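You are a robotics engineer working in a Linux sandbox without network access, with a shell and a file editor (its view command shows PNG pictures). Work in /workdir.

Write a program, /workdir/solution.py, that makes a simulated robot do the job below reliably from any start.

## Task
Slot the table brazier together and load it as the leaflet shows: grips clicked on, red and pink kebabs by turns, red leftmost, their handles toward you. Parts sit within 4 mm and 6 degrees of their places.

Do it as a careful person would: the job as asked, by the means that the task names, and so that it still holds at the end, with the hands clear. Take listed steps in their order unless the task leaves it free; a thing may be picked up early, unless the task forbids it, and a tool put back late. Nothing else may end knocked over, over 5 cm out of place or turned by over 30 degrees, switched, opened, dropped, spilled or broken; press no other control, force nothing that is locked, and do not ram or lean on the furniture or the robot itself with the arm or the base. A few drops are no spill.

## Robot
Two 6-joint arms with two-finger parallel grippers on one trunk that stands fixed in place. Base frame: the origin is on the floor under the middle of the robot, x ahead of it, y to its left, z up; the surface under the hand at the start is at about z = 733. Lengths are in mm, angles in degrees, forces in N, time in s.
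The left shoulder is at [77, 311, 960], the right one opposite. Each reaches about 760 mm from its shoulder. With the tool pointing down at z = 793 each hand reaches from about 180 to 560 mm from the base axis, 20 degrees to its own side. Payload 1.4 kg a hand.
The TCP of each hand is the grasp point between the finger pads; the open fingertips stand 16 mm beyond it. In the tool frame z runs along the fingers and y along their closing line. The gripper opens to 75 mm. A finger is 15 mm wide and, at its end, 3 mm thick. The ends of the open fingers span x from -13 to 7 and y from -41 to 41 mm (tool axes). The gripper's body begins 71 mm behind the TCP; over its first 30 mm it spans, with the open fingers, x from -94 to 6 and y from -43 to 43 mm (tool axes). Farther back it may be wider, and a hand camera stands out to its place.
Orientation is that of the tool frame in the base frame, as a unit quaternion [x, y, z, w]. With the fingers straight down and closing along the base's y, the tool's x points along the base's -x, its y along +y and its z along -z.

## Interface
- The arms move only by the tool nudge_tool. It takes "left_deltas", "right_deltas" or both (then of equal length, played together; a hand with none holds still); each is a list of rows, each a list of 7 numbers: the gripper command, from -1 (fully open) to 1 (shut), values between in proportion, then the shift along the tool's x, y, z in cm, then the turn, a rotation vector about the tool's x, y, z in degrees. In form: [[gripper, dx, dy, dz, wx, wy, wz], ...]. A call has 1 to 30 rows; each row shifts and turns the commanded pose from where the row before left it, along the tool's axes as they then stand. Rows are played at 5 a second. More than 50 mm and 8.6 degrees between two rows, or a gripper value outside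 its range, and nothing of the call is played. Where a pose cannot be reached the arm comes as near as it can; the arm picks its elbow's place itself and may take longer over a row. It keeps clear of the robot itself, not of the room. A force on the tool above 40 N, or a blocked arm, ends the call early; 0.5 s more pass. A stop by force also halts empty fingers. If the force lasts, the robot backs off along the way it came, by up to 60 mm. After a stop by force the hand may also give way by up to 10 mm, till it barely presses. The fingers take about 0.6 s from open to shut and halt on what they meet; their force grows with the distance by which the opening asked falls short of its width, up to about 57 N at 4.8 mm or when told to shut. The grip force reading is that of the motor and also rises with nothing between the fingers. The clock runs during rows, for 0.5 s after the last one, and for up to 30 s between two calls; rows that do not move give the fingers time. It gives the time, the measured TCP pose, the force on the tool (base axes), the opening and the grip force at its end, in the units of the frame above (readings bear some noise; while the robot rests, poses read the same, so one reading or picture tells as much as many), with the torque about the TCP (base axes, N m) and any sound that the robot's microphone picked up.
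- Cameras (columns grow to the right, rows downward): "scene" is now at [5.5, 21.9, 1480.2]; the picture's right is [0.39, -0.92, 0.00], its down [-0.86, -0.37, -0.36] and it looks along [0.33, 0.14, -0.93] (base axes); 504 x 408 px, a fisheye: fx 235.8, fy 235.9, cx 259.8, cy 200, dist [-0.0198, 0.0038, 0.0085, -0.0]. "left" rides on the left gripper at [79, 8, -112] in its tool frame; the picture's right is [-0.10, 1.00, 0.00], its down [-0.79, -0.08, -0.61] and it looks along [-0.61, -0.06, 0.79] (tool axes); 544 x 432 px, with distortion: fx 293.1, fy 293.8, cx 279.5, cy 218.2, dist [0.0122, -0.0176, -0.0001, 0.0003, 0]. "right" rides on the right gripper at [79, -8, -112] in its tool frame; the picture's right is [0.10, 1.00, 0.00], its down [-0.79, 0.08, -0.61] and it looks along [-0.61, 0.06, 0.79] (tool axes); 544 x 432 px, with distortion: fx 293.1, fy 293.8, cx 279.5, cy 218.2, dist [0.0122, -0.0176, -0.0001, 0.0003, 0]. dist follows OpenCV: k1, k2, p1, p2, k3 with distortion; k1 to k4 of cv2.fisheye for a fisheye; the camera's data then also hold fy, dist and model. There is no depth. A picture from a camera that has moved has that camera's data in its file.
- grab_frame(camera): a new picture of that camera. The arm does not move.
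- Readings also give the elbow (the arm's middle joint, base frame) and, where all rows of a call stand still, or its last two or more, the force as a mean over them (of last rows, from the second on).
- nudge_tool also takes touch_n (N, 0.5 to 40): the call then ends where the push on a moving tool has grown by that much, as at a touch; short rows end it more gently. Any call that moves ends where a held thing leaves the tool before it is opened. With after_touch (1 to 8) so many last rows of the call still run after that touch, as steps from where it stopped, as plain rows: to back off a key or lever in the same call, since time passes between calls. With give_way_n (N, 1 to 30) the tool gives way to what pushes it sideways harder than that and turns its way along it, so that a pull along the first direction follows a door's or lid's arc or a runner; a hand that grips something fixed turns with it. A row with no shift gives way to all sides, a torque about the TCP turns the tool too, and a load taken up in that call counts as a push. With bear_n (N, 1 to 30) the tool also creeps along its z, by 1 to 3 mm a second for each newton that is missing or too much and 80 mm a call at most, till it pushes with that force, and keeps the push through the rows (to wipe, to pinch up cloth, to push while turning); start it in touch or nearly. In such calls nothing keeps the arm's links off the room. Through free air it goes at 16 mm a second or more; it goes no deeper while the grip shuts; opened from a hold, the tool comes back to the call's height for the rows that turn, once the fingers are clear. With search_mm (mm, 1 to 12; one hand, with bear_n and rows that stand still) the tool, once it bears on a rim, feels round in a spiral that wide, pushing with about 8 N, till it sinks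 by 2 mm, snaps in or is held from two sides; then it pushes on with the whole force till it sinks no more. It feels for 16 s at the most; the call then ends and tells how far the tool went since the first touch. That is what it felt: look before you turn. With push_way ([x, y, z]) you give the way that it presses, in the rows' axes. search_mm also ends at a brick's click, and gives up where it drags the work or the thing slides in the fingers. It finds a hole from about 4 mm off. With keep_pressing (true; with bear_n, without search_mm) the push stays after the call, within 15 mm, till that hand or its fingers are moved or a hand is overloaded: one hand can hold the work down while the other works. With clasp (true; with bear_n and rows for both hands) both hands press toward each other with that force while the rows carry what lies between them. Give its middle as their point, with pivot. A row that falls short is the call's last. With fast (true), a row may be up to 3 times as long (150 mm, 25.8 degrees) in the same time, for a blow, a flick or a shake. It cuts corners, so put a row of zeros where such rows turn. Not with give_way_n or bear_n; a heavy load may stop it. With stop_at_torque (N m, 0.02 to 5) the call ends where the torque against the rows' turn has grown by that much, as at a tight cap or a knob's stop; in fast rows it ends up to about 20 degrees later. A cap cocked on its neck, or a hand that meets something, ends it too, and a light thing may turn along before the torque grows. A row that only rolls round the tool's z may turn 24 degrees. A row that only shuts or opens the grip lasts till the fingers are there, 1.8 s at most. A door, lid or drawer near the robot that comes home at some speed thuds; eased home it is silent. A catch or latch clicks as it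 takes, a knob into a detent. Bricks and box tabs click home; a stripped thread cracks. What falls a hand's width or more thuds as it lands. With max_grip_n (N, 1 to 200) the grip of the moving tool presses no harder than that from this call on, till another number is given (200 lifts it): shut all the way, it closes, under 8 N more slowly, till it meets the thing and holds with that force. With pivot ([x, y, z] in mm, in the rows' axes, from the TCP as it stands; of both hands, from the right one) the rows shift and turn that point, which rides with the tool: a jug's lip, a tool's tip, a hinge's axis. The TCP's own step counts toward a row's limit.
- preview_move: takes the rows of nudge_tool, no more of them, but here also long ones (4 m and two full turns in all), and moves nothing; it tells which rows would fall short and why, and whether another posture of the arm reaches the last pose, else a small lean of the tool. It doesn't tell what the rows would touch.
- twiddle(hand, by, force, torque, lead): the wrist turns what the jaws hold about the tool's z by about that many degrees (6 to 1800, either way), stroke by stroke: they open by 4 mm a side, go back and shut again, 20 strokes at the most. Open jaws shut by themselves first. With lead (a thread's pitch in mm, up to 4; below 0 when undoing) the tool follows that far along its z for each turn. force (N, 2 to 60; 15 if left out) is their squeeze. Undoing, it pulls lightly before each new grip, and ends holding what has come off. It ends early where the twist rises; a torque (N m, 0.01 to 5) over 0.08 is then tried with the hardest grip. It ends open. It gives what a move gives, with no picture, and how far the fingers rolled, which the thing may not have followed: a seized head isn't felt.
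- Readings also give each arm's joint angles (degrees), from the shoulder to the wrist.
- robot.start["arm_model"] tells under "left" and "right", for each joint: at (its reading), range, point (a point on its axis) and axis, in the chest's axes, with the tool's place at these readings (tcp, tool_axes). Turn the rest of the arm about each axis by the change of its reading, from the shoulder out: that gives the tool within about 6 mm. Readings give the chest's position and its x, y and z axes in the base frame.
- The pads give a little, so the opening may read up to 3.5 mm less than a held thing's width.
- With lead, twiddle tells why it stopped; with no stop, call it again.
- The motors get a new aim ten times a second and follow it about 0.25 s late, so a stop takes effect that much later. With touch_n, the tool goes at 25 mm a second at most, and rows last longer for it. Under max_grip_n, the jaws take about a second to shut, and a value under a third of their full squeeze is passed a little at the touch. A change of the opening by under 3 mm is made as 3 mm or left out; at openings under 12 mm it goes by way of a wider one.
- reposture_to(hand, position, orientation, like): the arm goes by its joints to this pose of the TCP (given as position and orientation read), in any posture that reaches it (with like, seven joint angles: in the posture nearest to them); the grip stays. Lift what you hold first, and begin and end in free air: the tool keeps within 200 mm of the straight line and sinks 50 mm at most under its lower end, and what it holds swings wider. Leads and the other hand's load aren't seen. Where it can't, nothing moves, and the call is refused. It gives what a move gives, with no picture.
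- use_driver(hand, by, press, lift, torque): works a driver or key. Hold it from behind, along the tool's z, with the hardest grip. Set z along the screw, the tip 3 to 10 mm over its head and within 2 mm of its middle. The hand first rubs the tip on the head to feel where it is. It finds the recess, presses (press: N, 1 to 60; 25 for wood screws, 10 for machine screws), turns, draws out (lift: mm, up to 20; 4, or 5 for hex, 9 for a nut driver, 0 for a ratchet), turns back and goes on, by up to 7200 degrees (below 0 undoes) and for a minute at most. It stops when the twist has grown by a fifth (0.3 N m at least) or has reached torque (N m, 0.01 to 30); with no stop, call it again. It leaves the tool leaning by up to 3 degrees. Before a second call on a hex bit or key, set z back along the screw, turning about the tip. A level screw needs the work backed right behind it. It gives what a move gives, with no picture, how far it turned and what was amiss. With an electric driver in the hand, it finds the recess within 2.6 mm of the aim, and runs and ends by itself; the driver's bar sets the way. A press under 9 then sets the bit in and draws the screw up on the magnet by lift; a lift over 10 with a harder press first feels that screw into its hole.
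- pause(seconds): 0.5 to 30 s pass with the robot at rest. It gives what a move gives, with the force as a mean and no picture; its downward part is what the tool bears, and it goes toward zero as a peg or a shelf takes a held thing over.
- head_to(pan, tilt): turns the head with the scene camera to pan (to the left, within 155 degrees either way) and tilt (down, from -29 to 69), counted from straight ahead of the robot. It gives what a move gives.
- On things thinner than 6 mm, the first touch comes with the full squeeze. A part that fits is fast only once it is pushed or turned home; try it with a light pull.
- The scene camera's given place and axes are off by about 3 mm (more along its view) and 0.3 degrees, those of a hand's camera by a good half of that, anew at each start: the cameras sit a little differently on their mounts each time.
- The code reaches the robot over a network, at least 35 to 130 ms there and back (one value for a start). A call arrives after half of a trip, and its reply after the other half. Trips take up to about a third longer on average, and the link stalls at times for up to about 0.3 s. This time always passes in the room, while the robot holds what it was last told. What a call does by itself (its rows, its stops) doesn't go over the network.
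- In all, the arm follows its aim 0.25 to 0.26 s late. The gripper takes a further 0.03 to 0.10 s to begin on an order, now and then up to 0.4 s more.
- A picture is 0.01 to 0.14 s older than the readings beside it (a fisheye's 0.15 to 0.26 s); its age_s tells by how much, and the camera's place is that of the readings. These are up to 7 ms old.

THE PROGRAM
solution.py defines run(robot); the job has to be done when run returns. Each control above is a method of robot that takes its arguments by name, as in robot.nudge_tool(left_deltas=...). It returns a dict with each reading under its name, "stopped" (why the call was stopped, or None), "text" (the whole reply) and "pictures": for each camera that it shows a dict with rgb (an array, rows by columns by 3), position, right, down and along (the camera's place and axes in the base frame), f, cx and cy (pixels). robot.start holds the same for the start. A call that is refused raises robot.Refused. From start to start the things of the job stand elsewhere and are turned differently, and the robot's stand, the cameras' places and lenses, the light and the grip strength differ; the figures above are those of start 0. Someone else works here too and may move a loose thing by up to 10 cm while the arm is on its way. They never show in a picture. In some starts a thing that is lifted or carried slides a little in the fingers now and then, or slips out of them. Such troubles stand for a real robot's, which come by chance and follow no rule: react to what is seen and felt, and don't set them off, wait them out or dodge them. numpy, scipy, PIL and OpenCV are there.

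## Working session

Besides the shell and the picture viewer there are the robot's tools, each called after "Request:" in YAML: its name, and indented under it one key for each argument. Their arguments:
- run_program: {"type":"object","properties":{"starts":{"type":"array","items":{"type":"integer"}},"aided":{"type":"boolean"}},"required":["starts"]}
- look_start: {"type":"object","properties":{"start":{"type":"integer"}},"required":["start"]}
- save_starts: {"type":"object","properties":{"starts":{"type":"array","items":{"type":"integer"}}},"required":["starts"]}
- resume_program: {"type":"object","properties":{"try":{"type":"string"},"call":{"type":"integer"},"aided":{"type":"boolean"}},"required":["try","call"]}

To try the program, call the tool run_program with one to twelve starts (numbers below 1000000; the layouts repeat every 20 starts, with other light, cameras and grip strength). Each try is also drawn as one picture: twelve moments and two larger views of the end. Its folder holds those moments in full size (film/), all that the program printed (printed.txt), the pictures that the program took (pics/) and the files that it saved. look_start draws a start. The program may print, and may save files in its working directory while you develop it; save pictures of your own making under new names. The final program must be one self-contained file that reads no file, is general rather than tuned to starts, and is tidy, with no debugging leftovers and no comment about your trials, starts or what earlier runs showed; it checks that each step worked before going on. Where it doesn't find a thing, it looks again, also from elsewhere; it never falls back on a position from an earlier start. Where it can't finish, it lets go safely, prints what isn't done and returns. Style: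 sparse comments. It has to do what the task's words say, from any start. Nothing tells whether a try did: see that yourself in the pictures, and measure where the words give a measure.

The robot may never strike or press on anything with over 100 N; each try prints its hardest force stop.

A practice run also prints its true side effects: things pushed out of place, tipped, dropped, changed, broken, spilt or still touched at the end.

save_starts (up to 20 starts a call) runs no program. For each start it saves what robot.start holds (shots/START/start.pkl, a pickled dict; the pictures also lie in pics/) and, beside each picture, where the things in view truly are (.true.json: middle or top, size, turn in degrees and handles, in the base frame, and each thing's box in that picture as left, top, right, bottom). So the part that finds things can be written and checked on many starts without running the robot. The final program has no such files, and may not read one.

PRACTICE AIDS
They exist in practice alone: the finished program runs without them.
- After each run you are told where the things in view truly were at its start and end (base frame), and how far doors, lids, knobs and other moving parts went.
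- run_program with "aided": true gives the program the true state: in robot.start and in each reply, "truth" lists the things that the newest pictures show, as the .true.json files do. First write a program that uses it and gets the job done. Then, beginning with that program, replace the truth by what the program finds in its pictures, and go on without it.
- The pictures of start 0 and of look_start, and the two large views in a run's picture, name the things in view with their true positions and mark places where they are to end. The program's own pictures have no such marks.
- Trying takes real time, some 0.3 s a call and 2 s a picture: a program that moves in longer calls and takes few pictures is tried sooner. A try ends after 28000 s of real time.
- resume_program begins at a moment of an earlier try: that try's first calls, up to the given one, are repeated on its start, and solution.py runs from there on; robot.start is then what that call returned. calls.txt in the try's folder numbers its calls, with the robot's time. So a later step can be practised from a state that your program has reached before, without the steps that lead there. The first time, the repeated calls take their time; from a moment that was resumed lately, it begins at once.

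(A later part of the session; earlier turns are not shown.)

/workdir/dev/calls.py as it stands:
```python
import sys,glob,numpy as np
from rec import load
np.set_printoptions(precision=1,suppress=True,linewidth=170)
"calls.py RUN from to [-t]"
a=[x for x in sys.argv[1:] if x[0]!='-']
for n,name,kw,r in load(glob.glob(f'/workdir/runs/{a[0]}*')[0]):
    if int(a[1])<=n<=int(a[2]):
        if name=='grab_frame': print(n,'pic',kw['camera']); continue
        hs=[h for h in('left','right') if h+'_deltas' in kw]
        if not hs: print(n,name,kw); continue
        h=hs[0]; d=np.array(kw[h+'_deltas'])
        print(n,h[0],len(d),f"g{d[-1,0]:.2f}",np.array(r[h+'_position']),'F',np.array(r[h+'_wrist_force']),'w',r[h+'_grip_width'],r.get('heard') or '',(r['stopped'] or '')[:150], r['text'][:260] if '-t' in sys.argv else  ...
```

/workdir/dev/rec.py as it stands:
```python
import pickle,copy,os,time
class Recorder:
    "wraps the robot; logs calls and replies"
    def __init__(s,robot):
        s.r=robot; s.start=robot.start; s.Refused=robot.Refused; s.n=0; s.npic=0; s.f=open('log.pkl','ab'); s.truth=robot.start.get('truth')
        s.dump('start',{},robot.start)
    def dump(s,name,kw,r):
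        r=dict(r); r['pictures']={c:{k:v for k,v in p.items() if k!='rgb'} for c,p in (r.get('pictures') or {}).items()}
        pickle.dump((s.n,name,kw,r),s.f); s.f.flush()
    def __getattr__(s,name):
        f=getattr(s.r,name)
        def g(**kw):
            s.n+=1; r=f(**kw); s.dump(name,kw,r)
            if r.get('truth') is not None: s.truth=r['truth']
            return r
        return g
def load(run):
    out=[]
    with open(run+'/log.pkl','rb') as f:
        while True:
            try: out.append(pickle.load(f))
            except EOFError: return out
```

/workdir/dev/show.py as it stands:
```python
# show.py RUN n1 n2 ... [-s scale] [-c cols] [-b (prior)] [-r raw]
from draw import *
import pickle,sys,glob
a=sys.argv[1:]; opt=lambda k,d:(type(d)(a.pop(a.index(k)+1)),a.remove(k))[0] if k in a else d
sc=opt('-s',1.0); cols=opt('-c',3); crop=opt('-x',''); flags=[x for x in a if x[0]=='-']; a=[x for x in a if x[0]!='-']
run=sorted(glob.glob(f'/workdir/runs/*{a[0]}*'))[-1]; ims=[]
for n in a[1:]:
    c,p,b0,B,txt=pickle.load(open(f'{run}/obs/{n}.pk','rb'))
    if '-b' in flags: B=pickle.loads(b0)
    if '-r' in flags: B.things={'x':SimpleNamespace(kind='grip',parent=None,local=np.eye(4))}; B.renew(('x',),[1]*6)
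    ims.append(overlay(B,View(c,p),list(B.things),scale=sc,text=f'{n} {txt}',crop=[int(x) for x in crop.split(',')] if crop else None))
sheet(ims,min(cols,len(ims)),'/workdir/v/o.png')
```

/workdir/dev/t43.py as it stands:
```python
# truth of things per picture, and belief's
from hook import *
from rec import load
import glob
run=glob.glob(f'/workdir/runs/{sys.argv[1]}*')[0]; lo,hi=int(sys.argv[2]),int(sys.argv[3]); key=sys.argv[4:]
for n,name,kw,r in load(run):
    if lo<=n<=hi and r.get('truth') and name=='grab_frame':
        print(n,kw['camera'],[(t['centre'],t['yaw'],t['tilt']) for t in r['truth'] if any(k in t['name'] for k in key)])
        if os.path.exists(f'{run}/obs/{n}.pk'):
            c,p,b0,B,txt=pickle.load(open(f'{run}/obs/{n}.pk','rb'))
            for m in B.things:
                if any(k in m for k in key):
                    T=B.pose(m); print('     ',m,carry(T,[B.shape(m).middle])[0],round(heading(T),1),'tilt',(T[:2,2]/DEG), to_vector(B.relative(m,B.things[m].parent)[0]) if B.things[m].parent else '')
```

```bash
cd /workdir/dev; python3 lg.py 044_start47 100 175 -p | cut -c1-170 | tail -48; python3 calls.py 044_start47 150 166 | cut -c1-200
```

```text
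  [107] L Q1:15/96/0.8 g2:11/97/1.1 B*:17/97/1.0
CK 107 clock 186 p2:11/0 p3:11/0 t=208
  choose ('left', 'end_plate2') flat [1.4 0. 103.9 179.3 0. -15.7] 0.8
  [110] L G:61/84/1.4 E1:40/81/3.4 S1:48/85/1.4 E2*:39/78/1.6
  at grasp [-0.9 -0.9 -1. ]
  closed 2.8 [-1.2 -0.7 -1. -0.1 0.1 -0.1]
  [116] L G:60/87/0.8 E1:38/88/0.9 S1:47/90/0.7 E2*:36/90/1.1
  in hand 2.8 [-0.8 -0.1 -0.5 -0.2 0.6 0.1]
CK 116 clock 202 p2:11/0 p3:11/0 t=221
  put end_plate2 left ('end_plate', 0) [0.3 inf]
  [118] L E1:28/87/1.1 S2:29/74/2.0 S1:22/76/0.7 E2*:36/88/0.6 B*:16/99/1.5
  blind [-0. 0.4 28.7 -0. -0.1 0. ]
  [121] L E1:26/83/0.6 S2:28/78/1.3 E2*:36/87/0.2 B*:11/97/1.2
  [122] R G:44/72/1.4 Q2:10/93/0.5 E2*:32/87/1.3 B*:18/95/0.7
  mouth [-1.1 0.2 29.4 -0. 0.3 0. ] [0.3 0.3 0.2 0.1 0.2 0.2]
  dip (0, 0) [1. -0.2 8.9 -0.2 -0.2 0.1] [-0.6 -0.2 -1.1]
  down [0.4 -0.6 -1.6 -0.3 -0.3 0.3] [0.1 0.2 1.4]
  [129] R G:43/71/0.7 B:11/93/0.6 Q2:10/93/0.2 E2*:39/80/1.7
  placed [-0.2 0. -1. -0.2 -0.1 0. ]
CK 129 E2 clock 222 p2:11/0 p3:11/0 t=242
  choose ('left', 'end_plate1') flat [4. 0. 102.9 173.9 0. -46.6] 2.8
  [133] L S2:43/86/1.7 S1:30/74/0.9 E1*:36/92/2.5
  at grasp [0.3 -0. 0.9]
  closed 2.8 [0.2 -0.1 -0.1 0.2 -0.1 -0.1]
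  [138] L S2:43/85/1.3 S1:28/71/0.7 E1*:38/94/2.3
  in hand 2.8 [-1.4 -0. 0.4 -0.1 0.2 0.1]
CK 138 E2 clock 238 p2:11/0 p3:11/0 t=254
  put end_plate1 left ('end_plate', 1) [1. inf]
  [140] L T:10/100/0.7 r2:10/86/0.4 E1*:38/86/0.8 B*:6/82/0.7
  blind [-0.6 -1.7 27.1 -0.2 -0. -0.2]
  [143] L T:10/100/0.7 r2:11/82/0.7 r3:10/88/0.7 E1*:38/80/0.4 B*:9/100/1.2
  [144] R r2:19/91/0.5 T:11/99/0.3 r3:15/75/0.3 E1*:37/76/1.3 B*:13/85/1.4
  mouth [-0.7 -0.7 27.7 -0.1 0.2 -0.4] [0.4 0.3 0.3 0.1 0.2 0.1]
  dip (0, 0) [0.7 0.4 10.7 -0. 0. -0. ] [-0.6 -0.7 0.8]
  down [0.8 0.2 -1.9 -0.1 0. -0. ] [-0.8 -0.5 1.1]
  [151] R r2:20/89/0.4 T:11/100/0.1 r3:15/78/0.3 E1*:37/81/1.6
  placed [3.1 3.1 -0.8 0.7 -0.6 0.5]
CK 151 E1 clock 257 p2:11/0 p3:11/1 t=275
  choose ('left', 'end_plate1') flat [37.7 0. 87.5 177.3 0. -31.3] 1.8
  [155] L B:14/96/0.4 T:11/84/0.7 r2:12/92/0.2 E1*:43/81/2.6
  at grasp [0.4 0.3 -0.6]
  closed 2.8 [-0.6 -1.1 -2.8 0.5 0.1 -0.1]
  !! f_motion.Setback: end_plate1 did not come along fetch:322 pick:83
CK 165 E2 clock 279 p2:11/0 p3:11/1 t=291
  [171] L E2:14/91/1.1
  [173] L G:17/92/1.0 B:13/92/1.1 S1:32/86/1.1 E2:23/93/0.9
  [175] L B:14/55/1.0 S1:36/100/1.2 E2:22/58/0.3 S2:32/81/0.9
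150 l 8 g0.36 [481.    0.1 914. ] F [-1.9  1.5 -2.1] w 23.8   
151 pic right
152 r 14 g0.89 [ 165.  -396.5 1002. ] F [ 0.3 -0.4 -0.8] w 4.2   
153 l 1 g0.36 [481.2  -0.  914.4] F [-0.1 -0.2 -0.5] w 23.8   
154 l 6 g0.36 [441.6  -8.6 899.8] F [-6.   6.3 -1.9] w 23.8   
155 pic left
156 l 2 g0.36 [444.6  -8.8 902.2] F [ 4.7 -3.9  0.6] w 23.8   
157 l 8 g0.36 [444.2  -9.9 845.5] F [-0.4 -0.3  1.9] w 23.8   
158 l 3 g0.36 [448.7  -8.6 833.4] F [-1.2 -0.6  1.4] w 23.8   
159 l 1 g1.00 [448.4  -7.8 831.2] F [-5.4  4.2 -0.2] w 2.8   
160 l 10 g1.00 [454.5 -10.7 880.1] F [ 0.6  0.2 -0.8] w 0.0  stopped in row 6 (left hand): the held thing left the tool; the commanded pose is now the measured one 
161 l 3 g1.00 [448.2  -9.  874. ] F [-6.   4.9 -0.5] w 0.0   
162 l 1 g0.57 [448.2  -8.7 874.2] F [-4.4  4.7 -1.5] w 16.0   
163 l 19 g0.57 [ 138.9  418.5 1010.4] F [1.3 1.8 1.9] w 16.0   
164 head_to {'pan': 0, 'tilt': 58}
165 pic scene
166 head_to {'pan': 0, 'tilt': 58}
```

```bash
cd /workdir/dev; python3 t43.py 042_start40 298 298 briq | cut -c1-200; python3 show.py 042_start40 298 346 409 294 -c 2 -r; sed -n 1,400p ../src/d_vision.py | sed -n 60,252p
```

```text
298 left [([492.0, 150.0, 795.0], 92.0, 0), ([454.0, 56.0, 795.0], 87.0, 120)]
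      briquette1 [496.6 149.4 795.4] -87.6 tilt [-0.7 -0. ] [-68.8   0.3  62.9   0.5   0.    0.1]
    t = room / np.where(np.abs(slope) < 1e-6, np.float32(1e-6), slope)
    enter = np.maximum.reduceat(np.where(slope <= -1e-6, t, np.float32(-1e6)), S.starts, 1)
    leave = np.minimum.reduceat(np.where(slope > -1e-6, t, np.float32(1e6)), S.starts, 1)
    hit = (enter < leave) & (leave > 0)
    if camera in HANDS:
        hit[:, np.flatnonzero(S.owners == camera)[belief.shape(camera).body:]] = False
    return np.where(hit, enter, np.inf), leave, S


def behind_arms(belief, camera, eye, points):
    balls = np.vstack([arm_spheres(hand, belief.pose(hand)) for hand in HANDS if hand != camera]) - eye
    rays = unit(points - eye)
    along = np.clip(rays @ balls.T, 0, norm(points - eye)[:, None])
    return (norm(along[..., None] * rays[:, None] - balls) < np.resize(ARM_RADII, len(balls))).any(1)


def visible_edges(belief, view, names):
    """Points on the things' edges that the camera should see, with the contrast expected across each."""
    if not names:
        return None
    C = belief.pose(view.key)
    eye, rows = C[:3, 3], []
    for k, name in enumerate(names):
        T, s = belief.pose(name), belief.shape(name).samples
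        X = carry(T, s[:, :3])
        along, n1, n2 = (s[:, i:i + 3] @ T[:3, :3].T for i in (3, 6, 9))
        ray, scale = unit(eye - X), view.focal[0] / norm(eye - X)
        f1, f2 = (n1 * ray).sum(1), (n2 * ray).sum(1)
        crease = (f1 > 0) & (f2 > 0)
        keep = np.where(crease, np.minimum(f1 * s[:, 12], f2 * s[:, 13]) * scale > 3, np.maximum(f1, f2) > 0)
        keep &= view.inside(view.project(carry(inv(C), X))) & (np.abs((along * ray).sum(1)) < 0.97)
        rows.append(np.c_[s, X, along, n1 + n2, scale, crease, np.full(len(s), k)][keep])
    rows = np.vstack(rows)
    if not len(rows):
        return None
    X, owner = rows[:, 17:20], rows[:, 28].astype(int)
    enter, leave, S = cast(belief, view.camera, eye, X)
    depth = norm(X - eye)[:, None]
    own = S.owners == np.array(names)[owner][:, None]
    ahead = (enter - 1) * depth < -1.0
    blocking = ahead & ~(own & (((1 - leave) * depth < 1) & ((leave - enter) * depth < 8)
                                | np.isin(S.owners, HANDS)))
    behind = np.where(ahead | (own & ((enter - 1) * depth < 5)), np.inf, enter)
    to_table = (TABLE - eye[2]) / np.minimum(X[:, 2] - eye[2], -1e-6)
    foot = eye + (X - eye) * to_table[:, None]
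    ground = np.where((np.abs(foot[:, 0] - 530) < 320) & (np.abs(foot[:, 1]) < 650), WOOD, ANY)
    backdrop = np.where(behind.min(1) < to_table, S.colours[behind.argmin(1)], ground)
    colour = rows[:, 15].astype(int)
    contrast = (COLOURS[backdrop] - COLOURS[colour]) @ METRIC
    contrast[(rows[:, 27] > 0) | (backdrop == ANY) | (colour == ANY) | (norm(contrast) < 0.4)] = 0
    keep = ~blocking.any(1) & ~behind_arms(belief, view.camera, eye, X)
    if not keep.any():
        return None
    rows, X, owner = rows[keep], X[keep], owner[keep]
    uv = view.project(carry(inv(C), X))
    tangent = view.project(carry(inv(C), X + rows[:, 20:23])) - uv
    across = unit(tangent)[:, ::-1] * (1, -1)
    across *= np.where(((view.project(carry(inv(C), X + rows[:, 23:26])) - uv) * across).sum(1) < 0, -1, 1)[:, None]
    pixels = norm(tangent) * rows[:, 14]
    line = np.unique(owner * 10000 + rows[:, 16], return_inverse=True)[1]
    length = np.bincount(line, pixels)[line]
    count = pixels / length * np.minimum(length / 10, np.sqrt(length / 10))
    return SimpleNamespace(names=names, owner=owner, local=rows[:, :3], across=across, contrast=contrast[keep],
                           count=count, sigma=np.hypot(0.4, rows[:, 16] % 1 * 10 * rows[:, 26]), line=rows[:, 16], uv=uv)


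def linearise(belief, view, E, basis):
    """Pixels of the edge points, and their derivatives along the columns of a basis of the state."""
    C, camera = belief.locate(view.key)
    uv, D = np.zeros((len(E.owner), 2)), np.zeros((len(E.owner), 2, basis.shape[1]))
    for k, name in enumerate(E.names):
        mine = E.owner == k
        if mine.any():
            T, G = belief.locate(name)
            X = carry(inv(C) @ T, E.local[mine])
            twist = adjoint(inv(C)) @ (G - camera) @ basis
            uv[mine] = view.project(X)
            lens = np.stack([view.project(X + 0.1 * e) - uv[mine] for e in np.eye(3)], -1) * 10
            D[mine] = lens @ (twist[:3] + DEG * np.cross(twist[3:].T, X[:, None]).transpose(0, 2, 1))
    return uv, D


def rough_matches(view, E, uv, D):
    """Annealed random search for steps that lay the edges on the picture's; the best few that differ."""
    rng = np.random.default_rng(0)
    _, reach, axes = np.linalg.svd(D.reshape(-1, D.shape[2]) / np.sqrt(len(uv)), full_matrices=False)
    if reach[0] < 1.0:
        return np.zeros((1, D.shape[2]))
    axes, reach = axes[reach > 0.5][:8], reach[reach > 0.5][:8]
    weight = E.count * np.where(norm(E.contrast) > 0, 1, 0.6)
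    pick = np.searchsorted(np.cumsum(weight), (np.arange(200) + 0.5) * weight.sum() / 200)
    pick, times = np.unique(pick, return_counts=True)
    weight = times / 200 * min(weight.sum(), 40) * 1.5
    move = (D[pick] @ axes.T).astype(np.float32).reshape(-1, len(axes))
    signed, way = norm(E.contrast[pick]) > 0, (unit(E.contrast[pick]) / 0.35).astype(np.float32)
    scale = float(np.clip(reach[0] / 3, 1.3, 7))
    z = rng.normal(size=(int(np.clip(60 * np.prod(1 + reach / scale), 400, 9000)), len(axes))) * 1.25
    z[0] = 0
    while True:
        soft = cv2.GaussianBlur(view.features, (0, 0), scale * 0.55)
        at = uv[pick].astype(np.float32) + (z.astype(np.float32) @ move.T).reshape(len(z), -1, 2)
        off = (E.across[pick] * scale).astype(np.float32)
        step = sample(soft, at + off) - sample(soft, at - off)
        fit = np.tanh(np.where(signed, np.einsum("pnc,nc->pn", step, way),
                               np.sqrt(np.einsum("pnc,pnc->pn", step, step)) / 0.35))
        z = z[np.argsort(0.35 * (z ** 2).sum(1) - fit @ weight)]
        best = []
        while len(z) and len(best) < 30:
            best.append(z[0])
            z = z[norm((z - z[0]) * reach) > (2.0 if scale == 1 else 0.8 * scale)]
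        if scale == 1:
            return np.array(best[:4]) @ axes
        scale = max(scale / 1.45, 1)
        z = np.repeat(best, 8 + 120 // np.arange(2, len(best) + 2), 0)
        z = np.vstack([best, z + rng.normal(size=z.shape) * np.minimum(scale / reach / 2, 0.6)])


def find_peaks(view, E, uv):
    """Offsets and strengths of the picture's edges across each model edge."""
    t = np.arange(-6, 6.01, 0.5)
    along = E.across[:, ::-1] * (1, -1)
    at = uv[:, None] + t[:, None] * E.across[:, None]
    profile = sum(sample(view.rgb, at + s * along[:, None]) for s in (-1.5, -0.5, 0.5, 1.5)) / 4
    slope = (profile[:, 3:] - profile[:, :-3]) / (profile.mean(1, keepdims=True) + 12) @ TO_FEATURE
    signed = (norm(E.contrast) > 0)[:, None]
    r = np.where(signed, (slope * unit(E.contrast)[:, None]).sum(2), norm(slope))
    a, b, c = r[:, :-2], r[:, 1:-1], r[:, 2:]
    offset = t[1:-4] + 0.75 + 0.25 * (a - c) / np.minimum(a - 2 * b + c, -1e-6)
    strength = np.clip((b - np.where(signed, 0.04, 0.07)) / np.maximum(0.15, 0.7 * b.max(1, keepdims=True)), 0, 1)
    peak = (b > a) & (b >= c)
    return np.where(peak, offset, 99), np.where(peak, strength, 0)


def refine(belief, view, E, start, basis, z):
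    """Robust least squares from one rough match."""
    for widths in ((1.8, 1.5, 1.3), (1.3, 1.1, 1.0), (1.0, 0.9, 0.9)):
        belief.x = start + basis @ z
        if widths[0] > 1.5:
            E = visible_edges(belief, view, E.names) or E
        uv, D = linearise(belief, view, E, basis)
        J = np.einsum("nk,nkr->nr", E.across, D)
        offset, strength = find_peaks(view, E, uv)
        origin, index = z, np.arange(len(uv))
        for width in widths:
            miss = offset - (J @ (z - origin))[:, None]
            match = strength / (1 + (miss / (width * E.sigma[:, None] / 0.6)) ** 2) ** 2
            best = match.argmax(1)
            weight = match[index, best] * E.count / E.sigma ** 2
            information = np.eye(len(z)) + (J.T * weight) @ J
            z = np.linalg.solve(information, (J.T * weight) @ (offset[index, best] + J @ origin))
    agree = (np.minimum(2 * strength, 1) * (np.abs(miss) < 2 * E.sigma[:, None])).max(1)
    share = E.count * np.where(norm(E.contrast) > 0, 1, 0.5)
    close = (agree + match[index, best]) @ share / share.sum() / 2
    return SimpleNamespace(z=z, spread=np.linalg.inv(information), seen=E.count.sum(), close=close,
                           quality=agree @ share / share.sum())


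def fit(belief, view, names, least=0.55):
    """Lays the things' edges on the picture and updates the belief if they agree."""
    E = visible_edges(belief, view, names)
    if E is None or E.count.sum() < 3:
        return SimpleNamespace(ok=False, moved=False, seen=0.0, quality=0.0, step=0.0)
    H = np.vstack([belief.relative(name, view.key)[1] for name in names])
    variance, axes = np.linalg.eigh(H @ belief.P @ H.T)
    basis = belief.P @ H.T @ (axes[:, variance > 1e-6] / np.sqrt(variance[variance > 1e-6]))
    start, seen = belief.x.copy(), E.count.sum()
    modes = [refine(belief, view, E, start, basis, z) for z in rough_matches(view, E, *linearise(belief, view, E, basis))]
    score = np.array([min(10 + 1.5 * seen, 70) * m.close * min(m.seen / seen, 1) ** 0.3 - m.z @ m.z / 2 for m in modes])
    best, odds = modes[score.argmax()], np.exp(score - score.max())
    best.step, best.moved = norm(best.z), False
    best.ok = best.quality > least and best.step < 6.5
    belief.x = start + basis @ best.z * best.ok
    if best.ok:
        doubt = sum(p * np.outer(m.z - best.z, m.z - best.z) for p, m in zip(odds / odds.sum(), modes))
        belief.P -= basis @ (np.eye(len(best.z)) - best.spread - doubt) @ basis.T
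    return best


def track(belief, view, name, slack=None):
    """Fits a thing where it is believed to be and, if that agrees badly, with more freedom."""
    before = belief.x.copy(), belief.P.copy()
    tight = fit(belief, view, [name])
    if slack is None or tight.seen < 8 or tight.quality > 0.78:
        return tight
    after = belief.x, belief.P
    belief.x, belief.P = before
    belief.loosen(name, *slack)
    loose = fit(belief, view, [name])
    if loose.ok and loose.quality > tight.quality + 0.1 and loose.seen > 0.6 * tight.seen:
        loose.moved = True
        return loose
    belief.x, belief.P = after
    return tight
```

View /workdir/v/o.png

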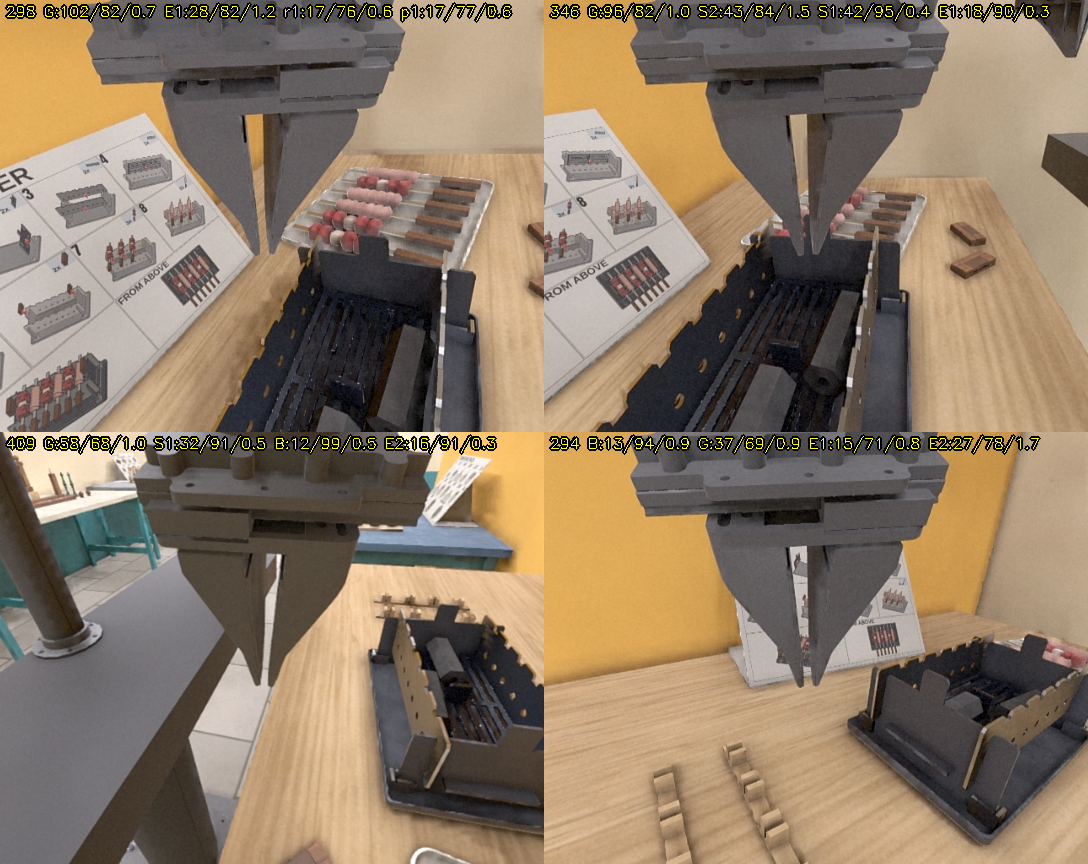

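```bash
cd /workdir/dev; python3 t43.py 044_start47 140 166 base end | cut -c1-170; python3 show.py 044_start47 144 151 -c 2
```

```text
140 left [([461.0, 128.0, 747.0], 102.0, 0), ([437.0, 247.0, 804.0], -168.0, 0), ([483.0, 7.0, 858.0], -168.0, 0)]
      base [469.4 125.4 749.2] -78.3 tilt [0. 0.] 
      end_plate1 [491.7   5.9 857.1] -168.3 tilt [ 0.3 -0. ] [ 47.    0.3  91.6 173.6   0.2 -46.9]
      end_plate2 [445.  244.7 803.2] -168.3 tilt [ 0.1 -0.2] [-122.     0.2    8.    -0.3    0.1  -90. ]
143 left [([461.0, 128.0, 747.0], 102.0, 0), ([437.0, 247.0, 804.0], -168.0, 0), ([485.0, 8.0, 833.0], -169.0, 1)]
      base [469.4 125.6 749.2] -78.3 tilt [0. 0.] 
      end_plate1 [494.6   6.7 832. ] -168.6 tilt [ 0.2 -0.1] [ 47.3   0.4  91.2 173.5   0.2 -47.2]
      end_plate2 [445.  244.8 803.2] -168.3 tilt [ 0.2 -0.2] [-122.     0.2    8.    -0.3    0.1  -90. ]
144 right [([461.0, 128.0, 747.0], 102.0, 0), ([437.0, 247.0, 804.0], -168.0, 0), ([485.0, 8.0, 833.0], -169.0, 1)]
      base [469.5 125.4 749.1] -78.2 tilt [ 0. -0.] 
      end_plate1 [494.8   6.5 831.7] -168.6 tilt [-0.1 -0.2] [ 47.    0.3  91.6 173.6   0.3 -46.7]
      end_plate2 [445.  244.6 803.2] -168.2 tilt [ 0.2 -0.2] [-122.     0.2    8.    -0.2    0.1  -90. ]
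151 right [([461.0, 128.0, 747.0], 102.0, 0), ([437.0, 247.0, 804.0], -168.0, 0), ([485.0, 8.0, 804.0], -168.0, 0)]
      base [469.5 125.3 749.1] -78.3 tilt [ 0. -0.] 
      end_plate1 [492.4   3.1 803.2] -167.7 tilt [0.5 0.8] [125.1  -3.1   8.2   0.1  -1.1 -89.5]
      end_plate2 [445.  244.6 803.2] -168.3 tilt [ 0.2 -0.2] [-122.     0.2    8.    -0.3    0.1  -90. ]
155 left [([461.0, 128.0, 747.0], 102.0, 0), ([437.0, 247.0, 804.0], -168.0, 0), ([485.0, 8.0, 804.0], -168.0, 0)]
      base [469.5 125.3 749.1] -78.2 tilt [ 0. -0.] 
      end_plate1 [493.9   5.  802.6] -168.3 tilt [0.4 0.5] [123.2  -1.1   7.6  -0.   -0.7 -90.1]
      end_plate2 [445.  244.6 803.2] -168.2 tilt [ 0.2 -0.2] [-122.     0.2    8.    -0.2    0.1  -90. ]
165 scene [([461.0, 128.0, 747.0], 102.0, 0), ([437.0, 247.0, 804.0], -168.0, 0), ([486.0, 8.0, 804.0], -168.0, 0)]
```

View /workdir/v/o.png

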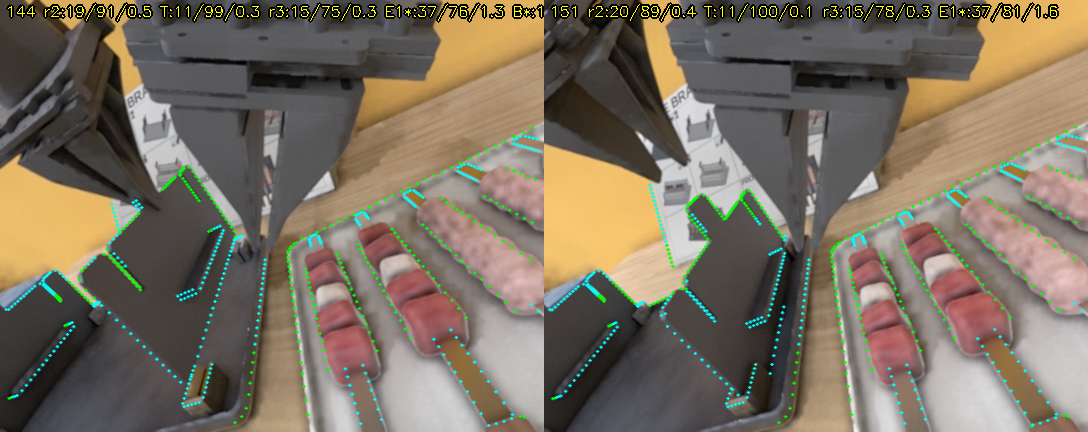

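```bash
cd /workdir; sed -n 20,175p src/c_belief.py; cat dev/hook.py
```

```text
        self.pressing = dict.fromkeys(HANDS, 0.0)
        self.fence, self.floor, self.front = np.array([-600.0, 800.0]), TABLE, 180.0
        for hand in HANDS:
            for part, sigma in ARM_ERRORS.items():
                self.renew((hand, part), sigma)
            usual = shift(400, 250 * SIDE[hand], 850) @ DOWN
            self.joints[hand] = backward(hand, usual)[0]
            self.constrain(hand, None, usual, [6, 6, 6, 99, 99, 99])
        self.renew(("scene", "mount"), [3, 3, 5, 0.35, 0.35, 0.35])

    def renew(self, key, sigma):
        if key not in self.blocks:
            self.blocks[key] = slice(len(self.x), len(self.x) + len(sigma))
            self.x, self.P = np.pad(self.x, (0, len(sigma))), np.pad(self.P, (0, len(sigma)))
        b = self.blocks[key]
        self.x[b] = self.P[b] = self.P[:, b] = 0
        self.P[b, b] = np.diag(np.square(sigma))

    def value(self, *key):
        return self.x[self.blocks[key]]

    def read(self, hand, tool, opening):
        joints = backward(hand, tool)[0]
        moved = np.abs(joints - self.joints[hand])
        keep = np.exp(-moved / 20 - moved.sum() / 200)
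        b = self.blocks[hand, "play"]
        self.x[b] *= keep
        self.P[b] *= keep[:, None]
        self.P[:, b] *= keep
        self.P[b, b] += np.diag((1 - keep ** 2) * np.square(ARM_ERRORS["play"]))
        self.joints[hand], self.opening[hand] = joints, opening

    def held(self, hand):
        return [name for name, thing in self.things.items() if thing.parent == hand]

    def torques(self, hand, joints, links=True):
        """Torque on the joints from pressing down, from what the hand holds and perhaps from the arm itself, N m."""
        frames = chain(hand, joints)
        origin = [f[..., :3, 3] for f in frames]
        masses = [(1, 1.0, (origin[1] + origin[2]) / 2), (2, 1.2, (origin[2] + origin[3]) / 2),
                  (3, 0.6, origin[4]), (5, 0.7, carry(frames[6], [(-38, 0, -95)])[..., 0, :])] * links
        masses.append((5, -self.pressing[hand] / 9.81, carry(frames[6], [(0, 0, 10)])[..., 0, :]))
        for name in self.held(hand):
            thing = self.things[name]
            mass, point = MASS.get(thing.kind, (0, (0, 0, 0)))
            masses.append((5, mass, carry(frames[6] @ thing.local, [point])[..., 0, :]))
        out = np.zeros_like(joints)
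        for k in range(1, 6):
            axis = frames[k][..., :3, "xyz".index(LINKS[k][0])]
            for link, mass, p in masses:
                if link >= k:
                    lever = p - origin[k]
                    out[..., k] += 0.00981 * mass * (lever[..., 0] * axis[..., 1] - lever[..., 1] * axis[..., 0])
        return out

    def joint_error(self, hand, joints):
        torque = self.torques(hand, joints)[..., 1:5]
        error = np.zeros_like(joints) + self.value(hand, "zero") + self.value(hand, "play")
        error[..., 1:5] += torque * (SAG + self.value(hand, "sag"))
        return error, torque

    def stand(self, hand):
        return shift(*shoulder(hand)) @ from_vector(self.value(hand, "stand")) @ shift(*-shoulder(hand))

    def true_tool(self, hand, joints):
        return self.stand(hand) @ forward(hand, joints + self.joint_error(hand, joints)[0])

    def solve(self, hand, T):
        """Motor angles that put the tool truly at T, and the degrees to spare."""
        true, stretch = backward(hand, inv(self.stand(hand)) @ T)
        joints = true - self.joint_error(hand, true)[0]
        joints = true - self.joint_error(hand, joints)[0]
        limit = np.minimum(joints - LIMITS[0], LIMITS[1] - joints).min(-1)
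        return joints, np.minimum(limit, stretch / 2)

    def locate(self, name):
        """Pose of a hand, camera or thing, and how it moves with the state."""
        G = np.zeros((6, len(self.x)))
        if name is None:
            return np.eye(4), G
        if name in HANDS:
            error, torque = self.joint_error(name, self.joints[name])
            frames = self.stand(name) @ np.array(chain(name, self.joints[name] + error))
            twists = np.column_stack([adjoint(f)[:, 3 + "xyz".index(link[0])] for f, link in zip(frames, LINKS)])
            G[:, self.blocks[name, "zero"]] = G[:, self.blocks[name, "play"]] = twists
            G[:, self.blocks[name, "sag"]] = twists[:, 1:5] * torque
            G[:, self.blocks[name, "stand"]] = adjoint(shift(*frames[0][:3, 3]))
            return frames[6], G
        if name in self.things:
            parent, local, key = self.things[name].parent, self.things[name].local, (name,)
        else:
            parent, local, key = name[0] if name[0] in HANDS else None, self.mounts[name[0]], name
        T, G = self.locate(parent)
        T = T @ local
        G[:, self.blocks[key]] += adjoint(T @ shift(*self.value(*key)[:3]))
        return T @ from_vector(self.value(*key)), G

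    def pose(self, name):
        return self.locate(name)[0]

    def shape(self, name):
        if name in HANDS:
            return hand_shape(name, round(4 * self.opening[name]) / 4)
        return SHAPES[self.things[name].kind]

    def named(self, *kinds):
        return [name for name, thing in self.things.items() if thing.kind in kinds]

    def put(self, name, kind, T, sigma, parent=None):
        """Starts a thing afresh at T (given in the parent's frame), with deviations along its own axes."""
        self.things[name] = SimpleNamespace(kind=kind, parent=parent, local=np.array(T))
        self.renew((name,), sigma)

    def attach(self, name, parent):
        (T, G), (F, H), b = self.locate(name), self.locate(parent), self.blocks[name,]
        A = np.eye(len(self.x))
        A[b] = adjoint(inv(T)) @ (G - H)
        self.P = A @ self.P @ A.T
        self.x[b] = 0
        self.things[name].parent, self.things[name].local = parent, inv(F) @ T

    def loosen(self, name, sigma, axes=None):
        """Allows for a motion of the thing, along its own axes or along those of the pose `axes`."""
        A = np.eye(6) if axes is None else adjoint(inv(self.pose(name)) @ axes)
        b = self.blocks[name,]
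        self.P[b, b] += A @ np.diag(np.square(sigma)) @ A.T

    def relative(self, name, other, at=np.eye(4)):
        """Pose of `name` seen from `other`, and its Jacobian along the axes of `at` on `name`."""
        (T, G), (F, H) = self.locate(name), self.locate(other)
        return inv(F) @ T @ at, adjoint(inv(T @ at)) @ (G - H)

    def spread(self, name, other=None, at=np.eye(4)):
        H = self.relative(name, other, at)[1]
        return np.sqrt(np.maximum(np.diag(H @ self.P @ H.T), 0))

    def constrain(self, name, other, wanted, sigma, at=np.eye(4)):
        """Takes in that frame `at` on the thing stands at `wanted` on the other, within sigma."""
        T, H = self.relative(name, other, at)
        K = self.P @ H.T @ np.linalg.inv(H @ self.P @ H.T + np.diag(np.square(sigma)))
        self.x += K @ to_vector(inv(T) @ wanted)
        self.P -= K @ H @ self.P
        self.P = (self.P + self.P.T) / 2

    def solids(self, names, near=None, reach=0.0):
        """Face planes of the named things' solids, perhaps only of things near some points."""
        parts = []
        for name in names:
            T, s = self.pose(name), self.shape(name)
            if near is None or norm(near - carry(T, [s.middle])).min() < s.radius + reach:
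                parts.append((s.planes @ inv(T), s.counts, s.colours, np.full(len(s.counts), name)))
        if not parts:
            return None
        planes, counts, colours, owners = (np.concatenate(column) for column in zip(*parts))
        return SimpleNamespace(planes=planes, starts=np.cumsum(counts) - counts, counts=counts, colours=colours,
                               owners=owners)
import sys,os,time,pickle; sys.path[:0]=['/workdir/src','/workdir/dev']
import d_vision, g_looking
from draw import *
from rec import Recorder
np.set_printoptions(precision=1,suppress=True,linewidth=170)
LOG=None; T0=time.time()
def log(*a):
    global LOG
    if LOG is None: LOG=open('dev.log','a')
    print(*a,file=LOG,flush=True)
def truth_things(B,truth,sig=1.5,seed=0):
    cnt={}; rng=np.random.default_rng(seed)
    for t in truth:
        k,T=true_pose(t); sg=[sig,sig,.3,.1,.1,1]
        if 'plate' in k: sg=[sig,sig,.5,1,.3,1]
        if k in('grate','briquette','grip'): T[2,3]+=TABLE-carry(T,SHAPES[k].corners)[:,2].min()
        if t['tilt']>45: sg=[sig,.5,sig,.5,1,.5] if k=='grip' else [2,2,2,2,2,2]
        if 'kebab' in k:
            sg=[2,sig,.5,3,1,1]; T[2,3]=751.7
        cnt[k]=cnt.get(k,0)+1; n=k if k in('base','grate') else f'{k}{cnt[k]}'; B.put(n,k,T,sg)
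        if k=='end_plate' and t['tilt'] in(98,99) and t['centre'][2]<=745: snap(B,n)
    sp=min(B.named('side_plate'),key=lambda n:B.pose(n)[0,3])
    B.put('rack','rack',shift(*B.pose(sp)[:2,3],TABLE)@turn('z',-90),[1]*6)
    kb=B.named('red_kebab','pink_kebab')
    B.put('tray','tray',shift(*np.mean([carry(B.pose(n),[[-35,0,0]])[0] for n in kb],0)[:2],TABLE)@turn('z',heading(B.pose(kb[0]))),[2,2,.3,.1,.1,1])
    B.fence=np.array([B.pose('tray')[1,3]-380,B.pose('rack')[1,3]+450])
def watch(cls):
    "logs each observation and keeps picture + belief"
    pic,obs=cls.picture,cls.observe
    def picture(s,c):
        s._view=pic(s,c); s._before=pickle.dumps(slim(s.belief)); return s._view
    def observe(s,c,focus=(),*a,**k):
        r=obs(s,c,focus,*a,**k); n=s.robot.n
        txt=' '.join(f"{short(n_)}{'*' if n_ in focus else ''}:{f.seen:.0f}/{f.quality*100:.0f}/{f.step:.1f}" for n_,f in r.items())
        log(f'  [{n}] {c[0].upper()} {txt}')
        v=s._view; os.makedirs('obs',exist_ok=True)
        pickle.dump((c,dict(rgb=v.rgb.astype('u1'),f=v.focal[0],fy=v.focal[1],cx=v.centre[0],cy=v.centre[1],dist=v.dist,model='fish' if v.fisheye else ''),s._before,slim(s.belief),txt),open(f'obs/{n}.pk','wb'))
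        return r
    cls.picture,cls.observe=picture,observe
def slim(B):
    import copy; B=copy.copy(B); return B
def short(n): return {'end_':'E','side':'S','grat':'G','briq':'Q','grip':'g','red_':'r','pink':'p','base':'B','tray':'T'}.get(n[:4],n)+(n[-1] if n[-1].isdigit() else '')
def checkpoint(R,tag=''):
    d={k:v for k,v in R.__dict__.items() if k not in('robot','_view','_before','reply','view','shots')}
    pickle.dump(d,open(f'ck{R.robot.n}.pk','wb')); log(f'CHECKPOINT {R.robot.n} {tag} t={time.time()-T0:.0f}')
def restore(R,run,n):
    R.__dict__.update(pickle.load(open(f'/workdir/runs/{run}/ck{n}.pk','rb'))); R.robot.n=n; R.take(R.robot.start)
    for p in R.placed.values(): p.__dict__.setdefault('on','base')
def state(R,h):
    r=R.reply; return f"lag{R.lag(h)} F{np.array(r[h+'_wrist_force'])} w{r[h+'_grip_width']} gf{r[h+'_gripper_force']} {r['stopped'] or ''}"
def snap(B,name):
    T=B.pose(name); p=T[:3,3]
    W=shift(p[0],p[1],0)@turn('z',heading(T))@turn('x',99.0); W[2,3]+=TABLE-carry(W,B.shape(name).corners)[:,2].min()
    B.put(name,'end_plate',W,[.2]*6); B.loosen(name,[1.5,1.5,0,0,0,1],shift(*carry(W,[(0,0,62)])[0]))
def upgrade(R):
    B=R.belief
    if not hasattr(B,'pressing'): B.pressing=dict.fromkeys(HANDS,0.0)
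def tr(R,key):
    return [(t['centre'],t['yaw'],t['tilt']) for t in R.robot.truth if key in t['name']]

def err(B,n,tr):
    k=B.things[n].kind; T=B.pose(n); c=carry(T,[SHAPES[k].middle])[0]
    ts=[true_pose(t)[1] for t in tr if KIND.get(t['name'])==k]
    if not ts: return ''
    W=min(ts,key=lambda W:norm(carry(W,[SHAPES[k].middle])[0]-c))
    return f"{norm(carry(W,[SHAPES[k].middle])[0]-c):.0f}/{abs(wrap(heading(T)-heading(W),180)):.0f}"+(f"/{np.arccos(np.clip(T[:3,2]@W[:3,2],-1,1))/DEG:.0f}" if k in('grip','end_plate') else '')
def errs(B,tr): return ' '.join(f'{short(n)}:{err(B,n,tr)}' for n in B.things if err(B,n,tr))
def notes():
    for m in ('g_looking','i_handling','j_job'): __import__(m).note=lambda *a:log('   ',*a)
```

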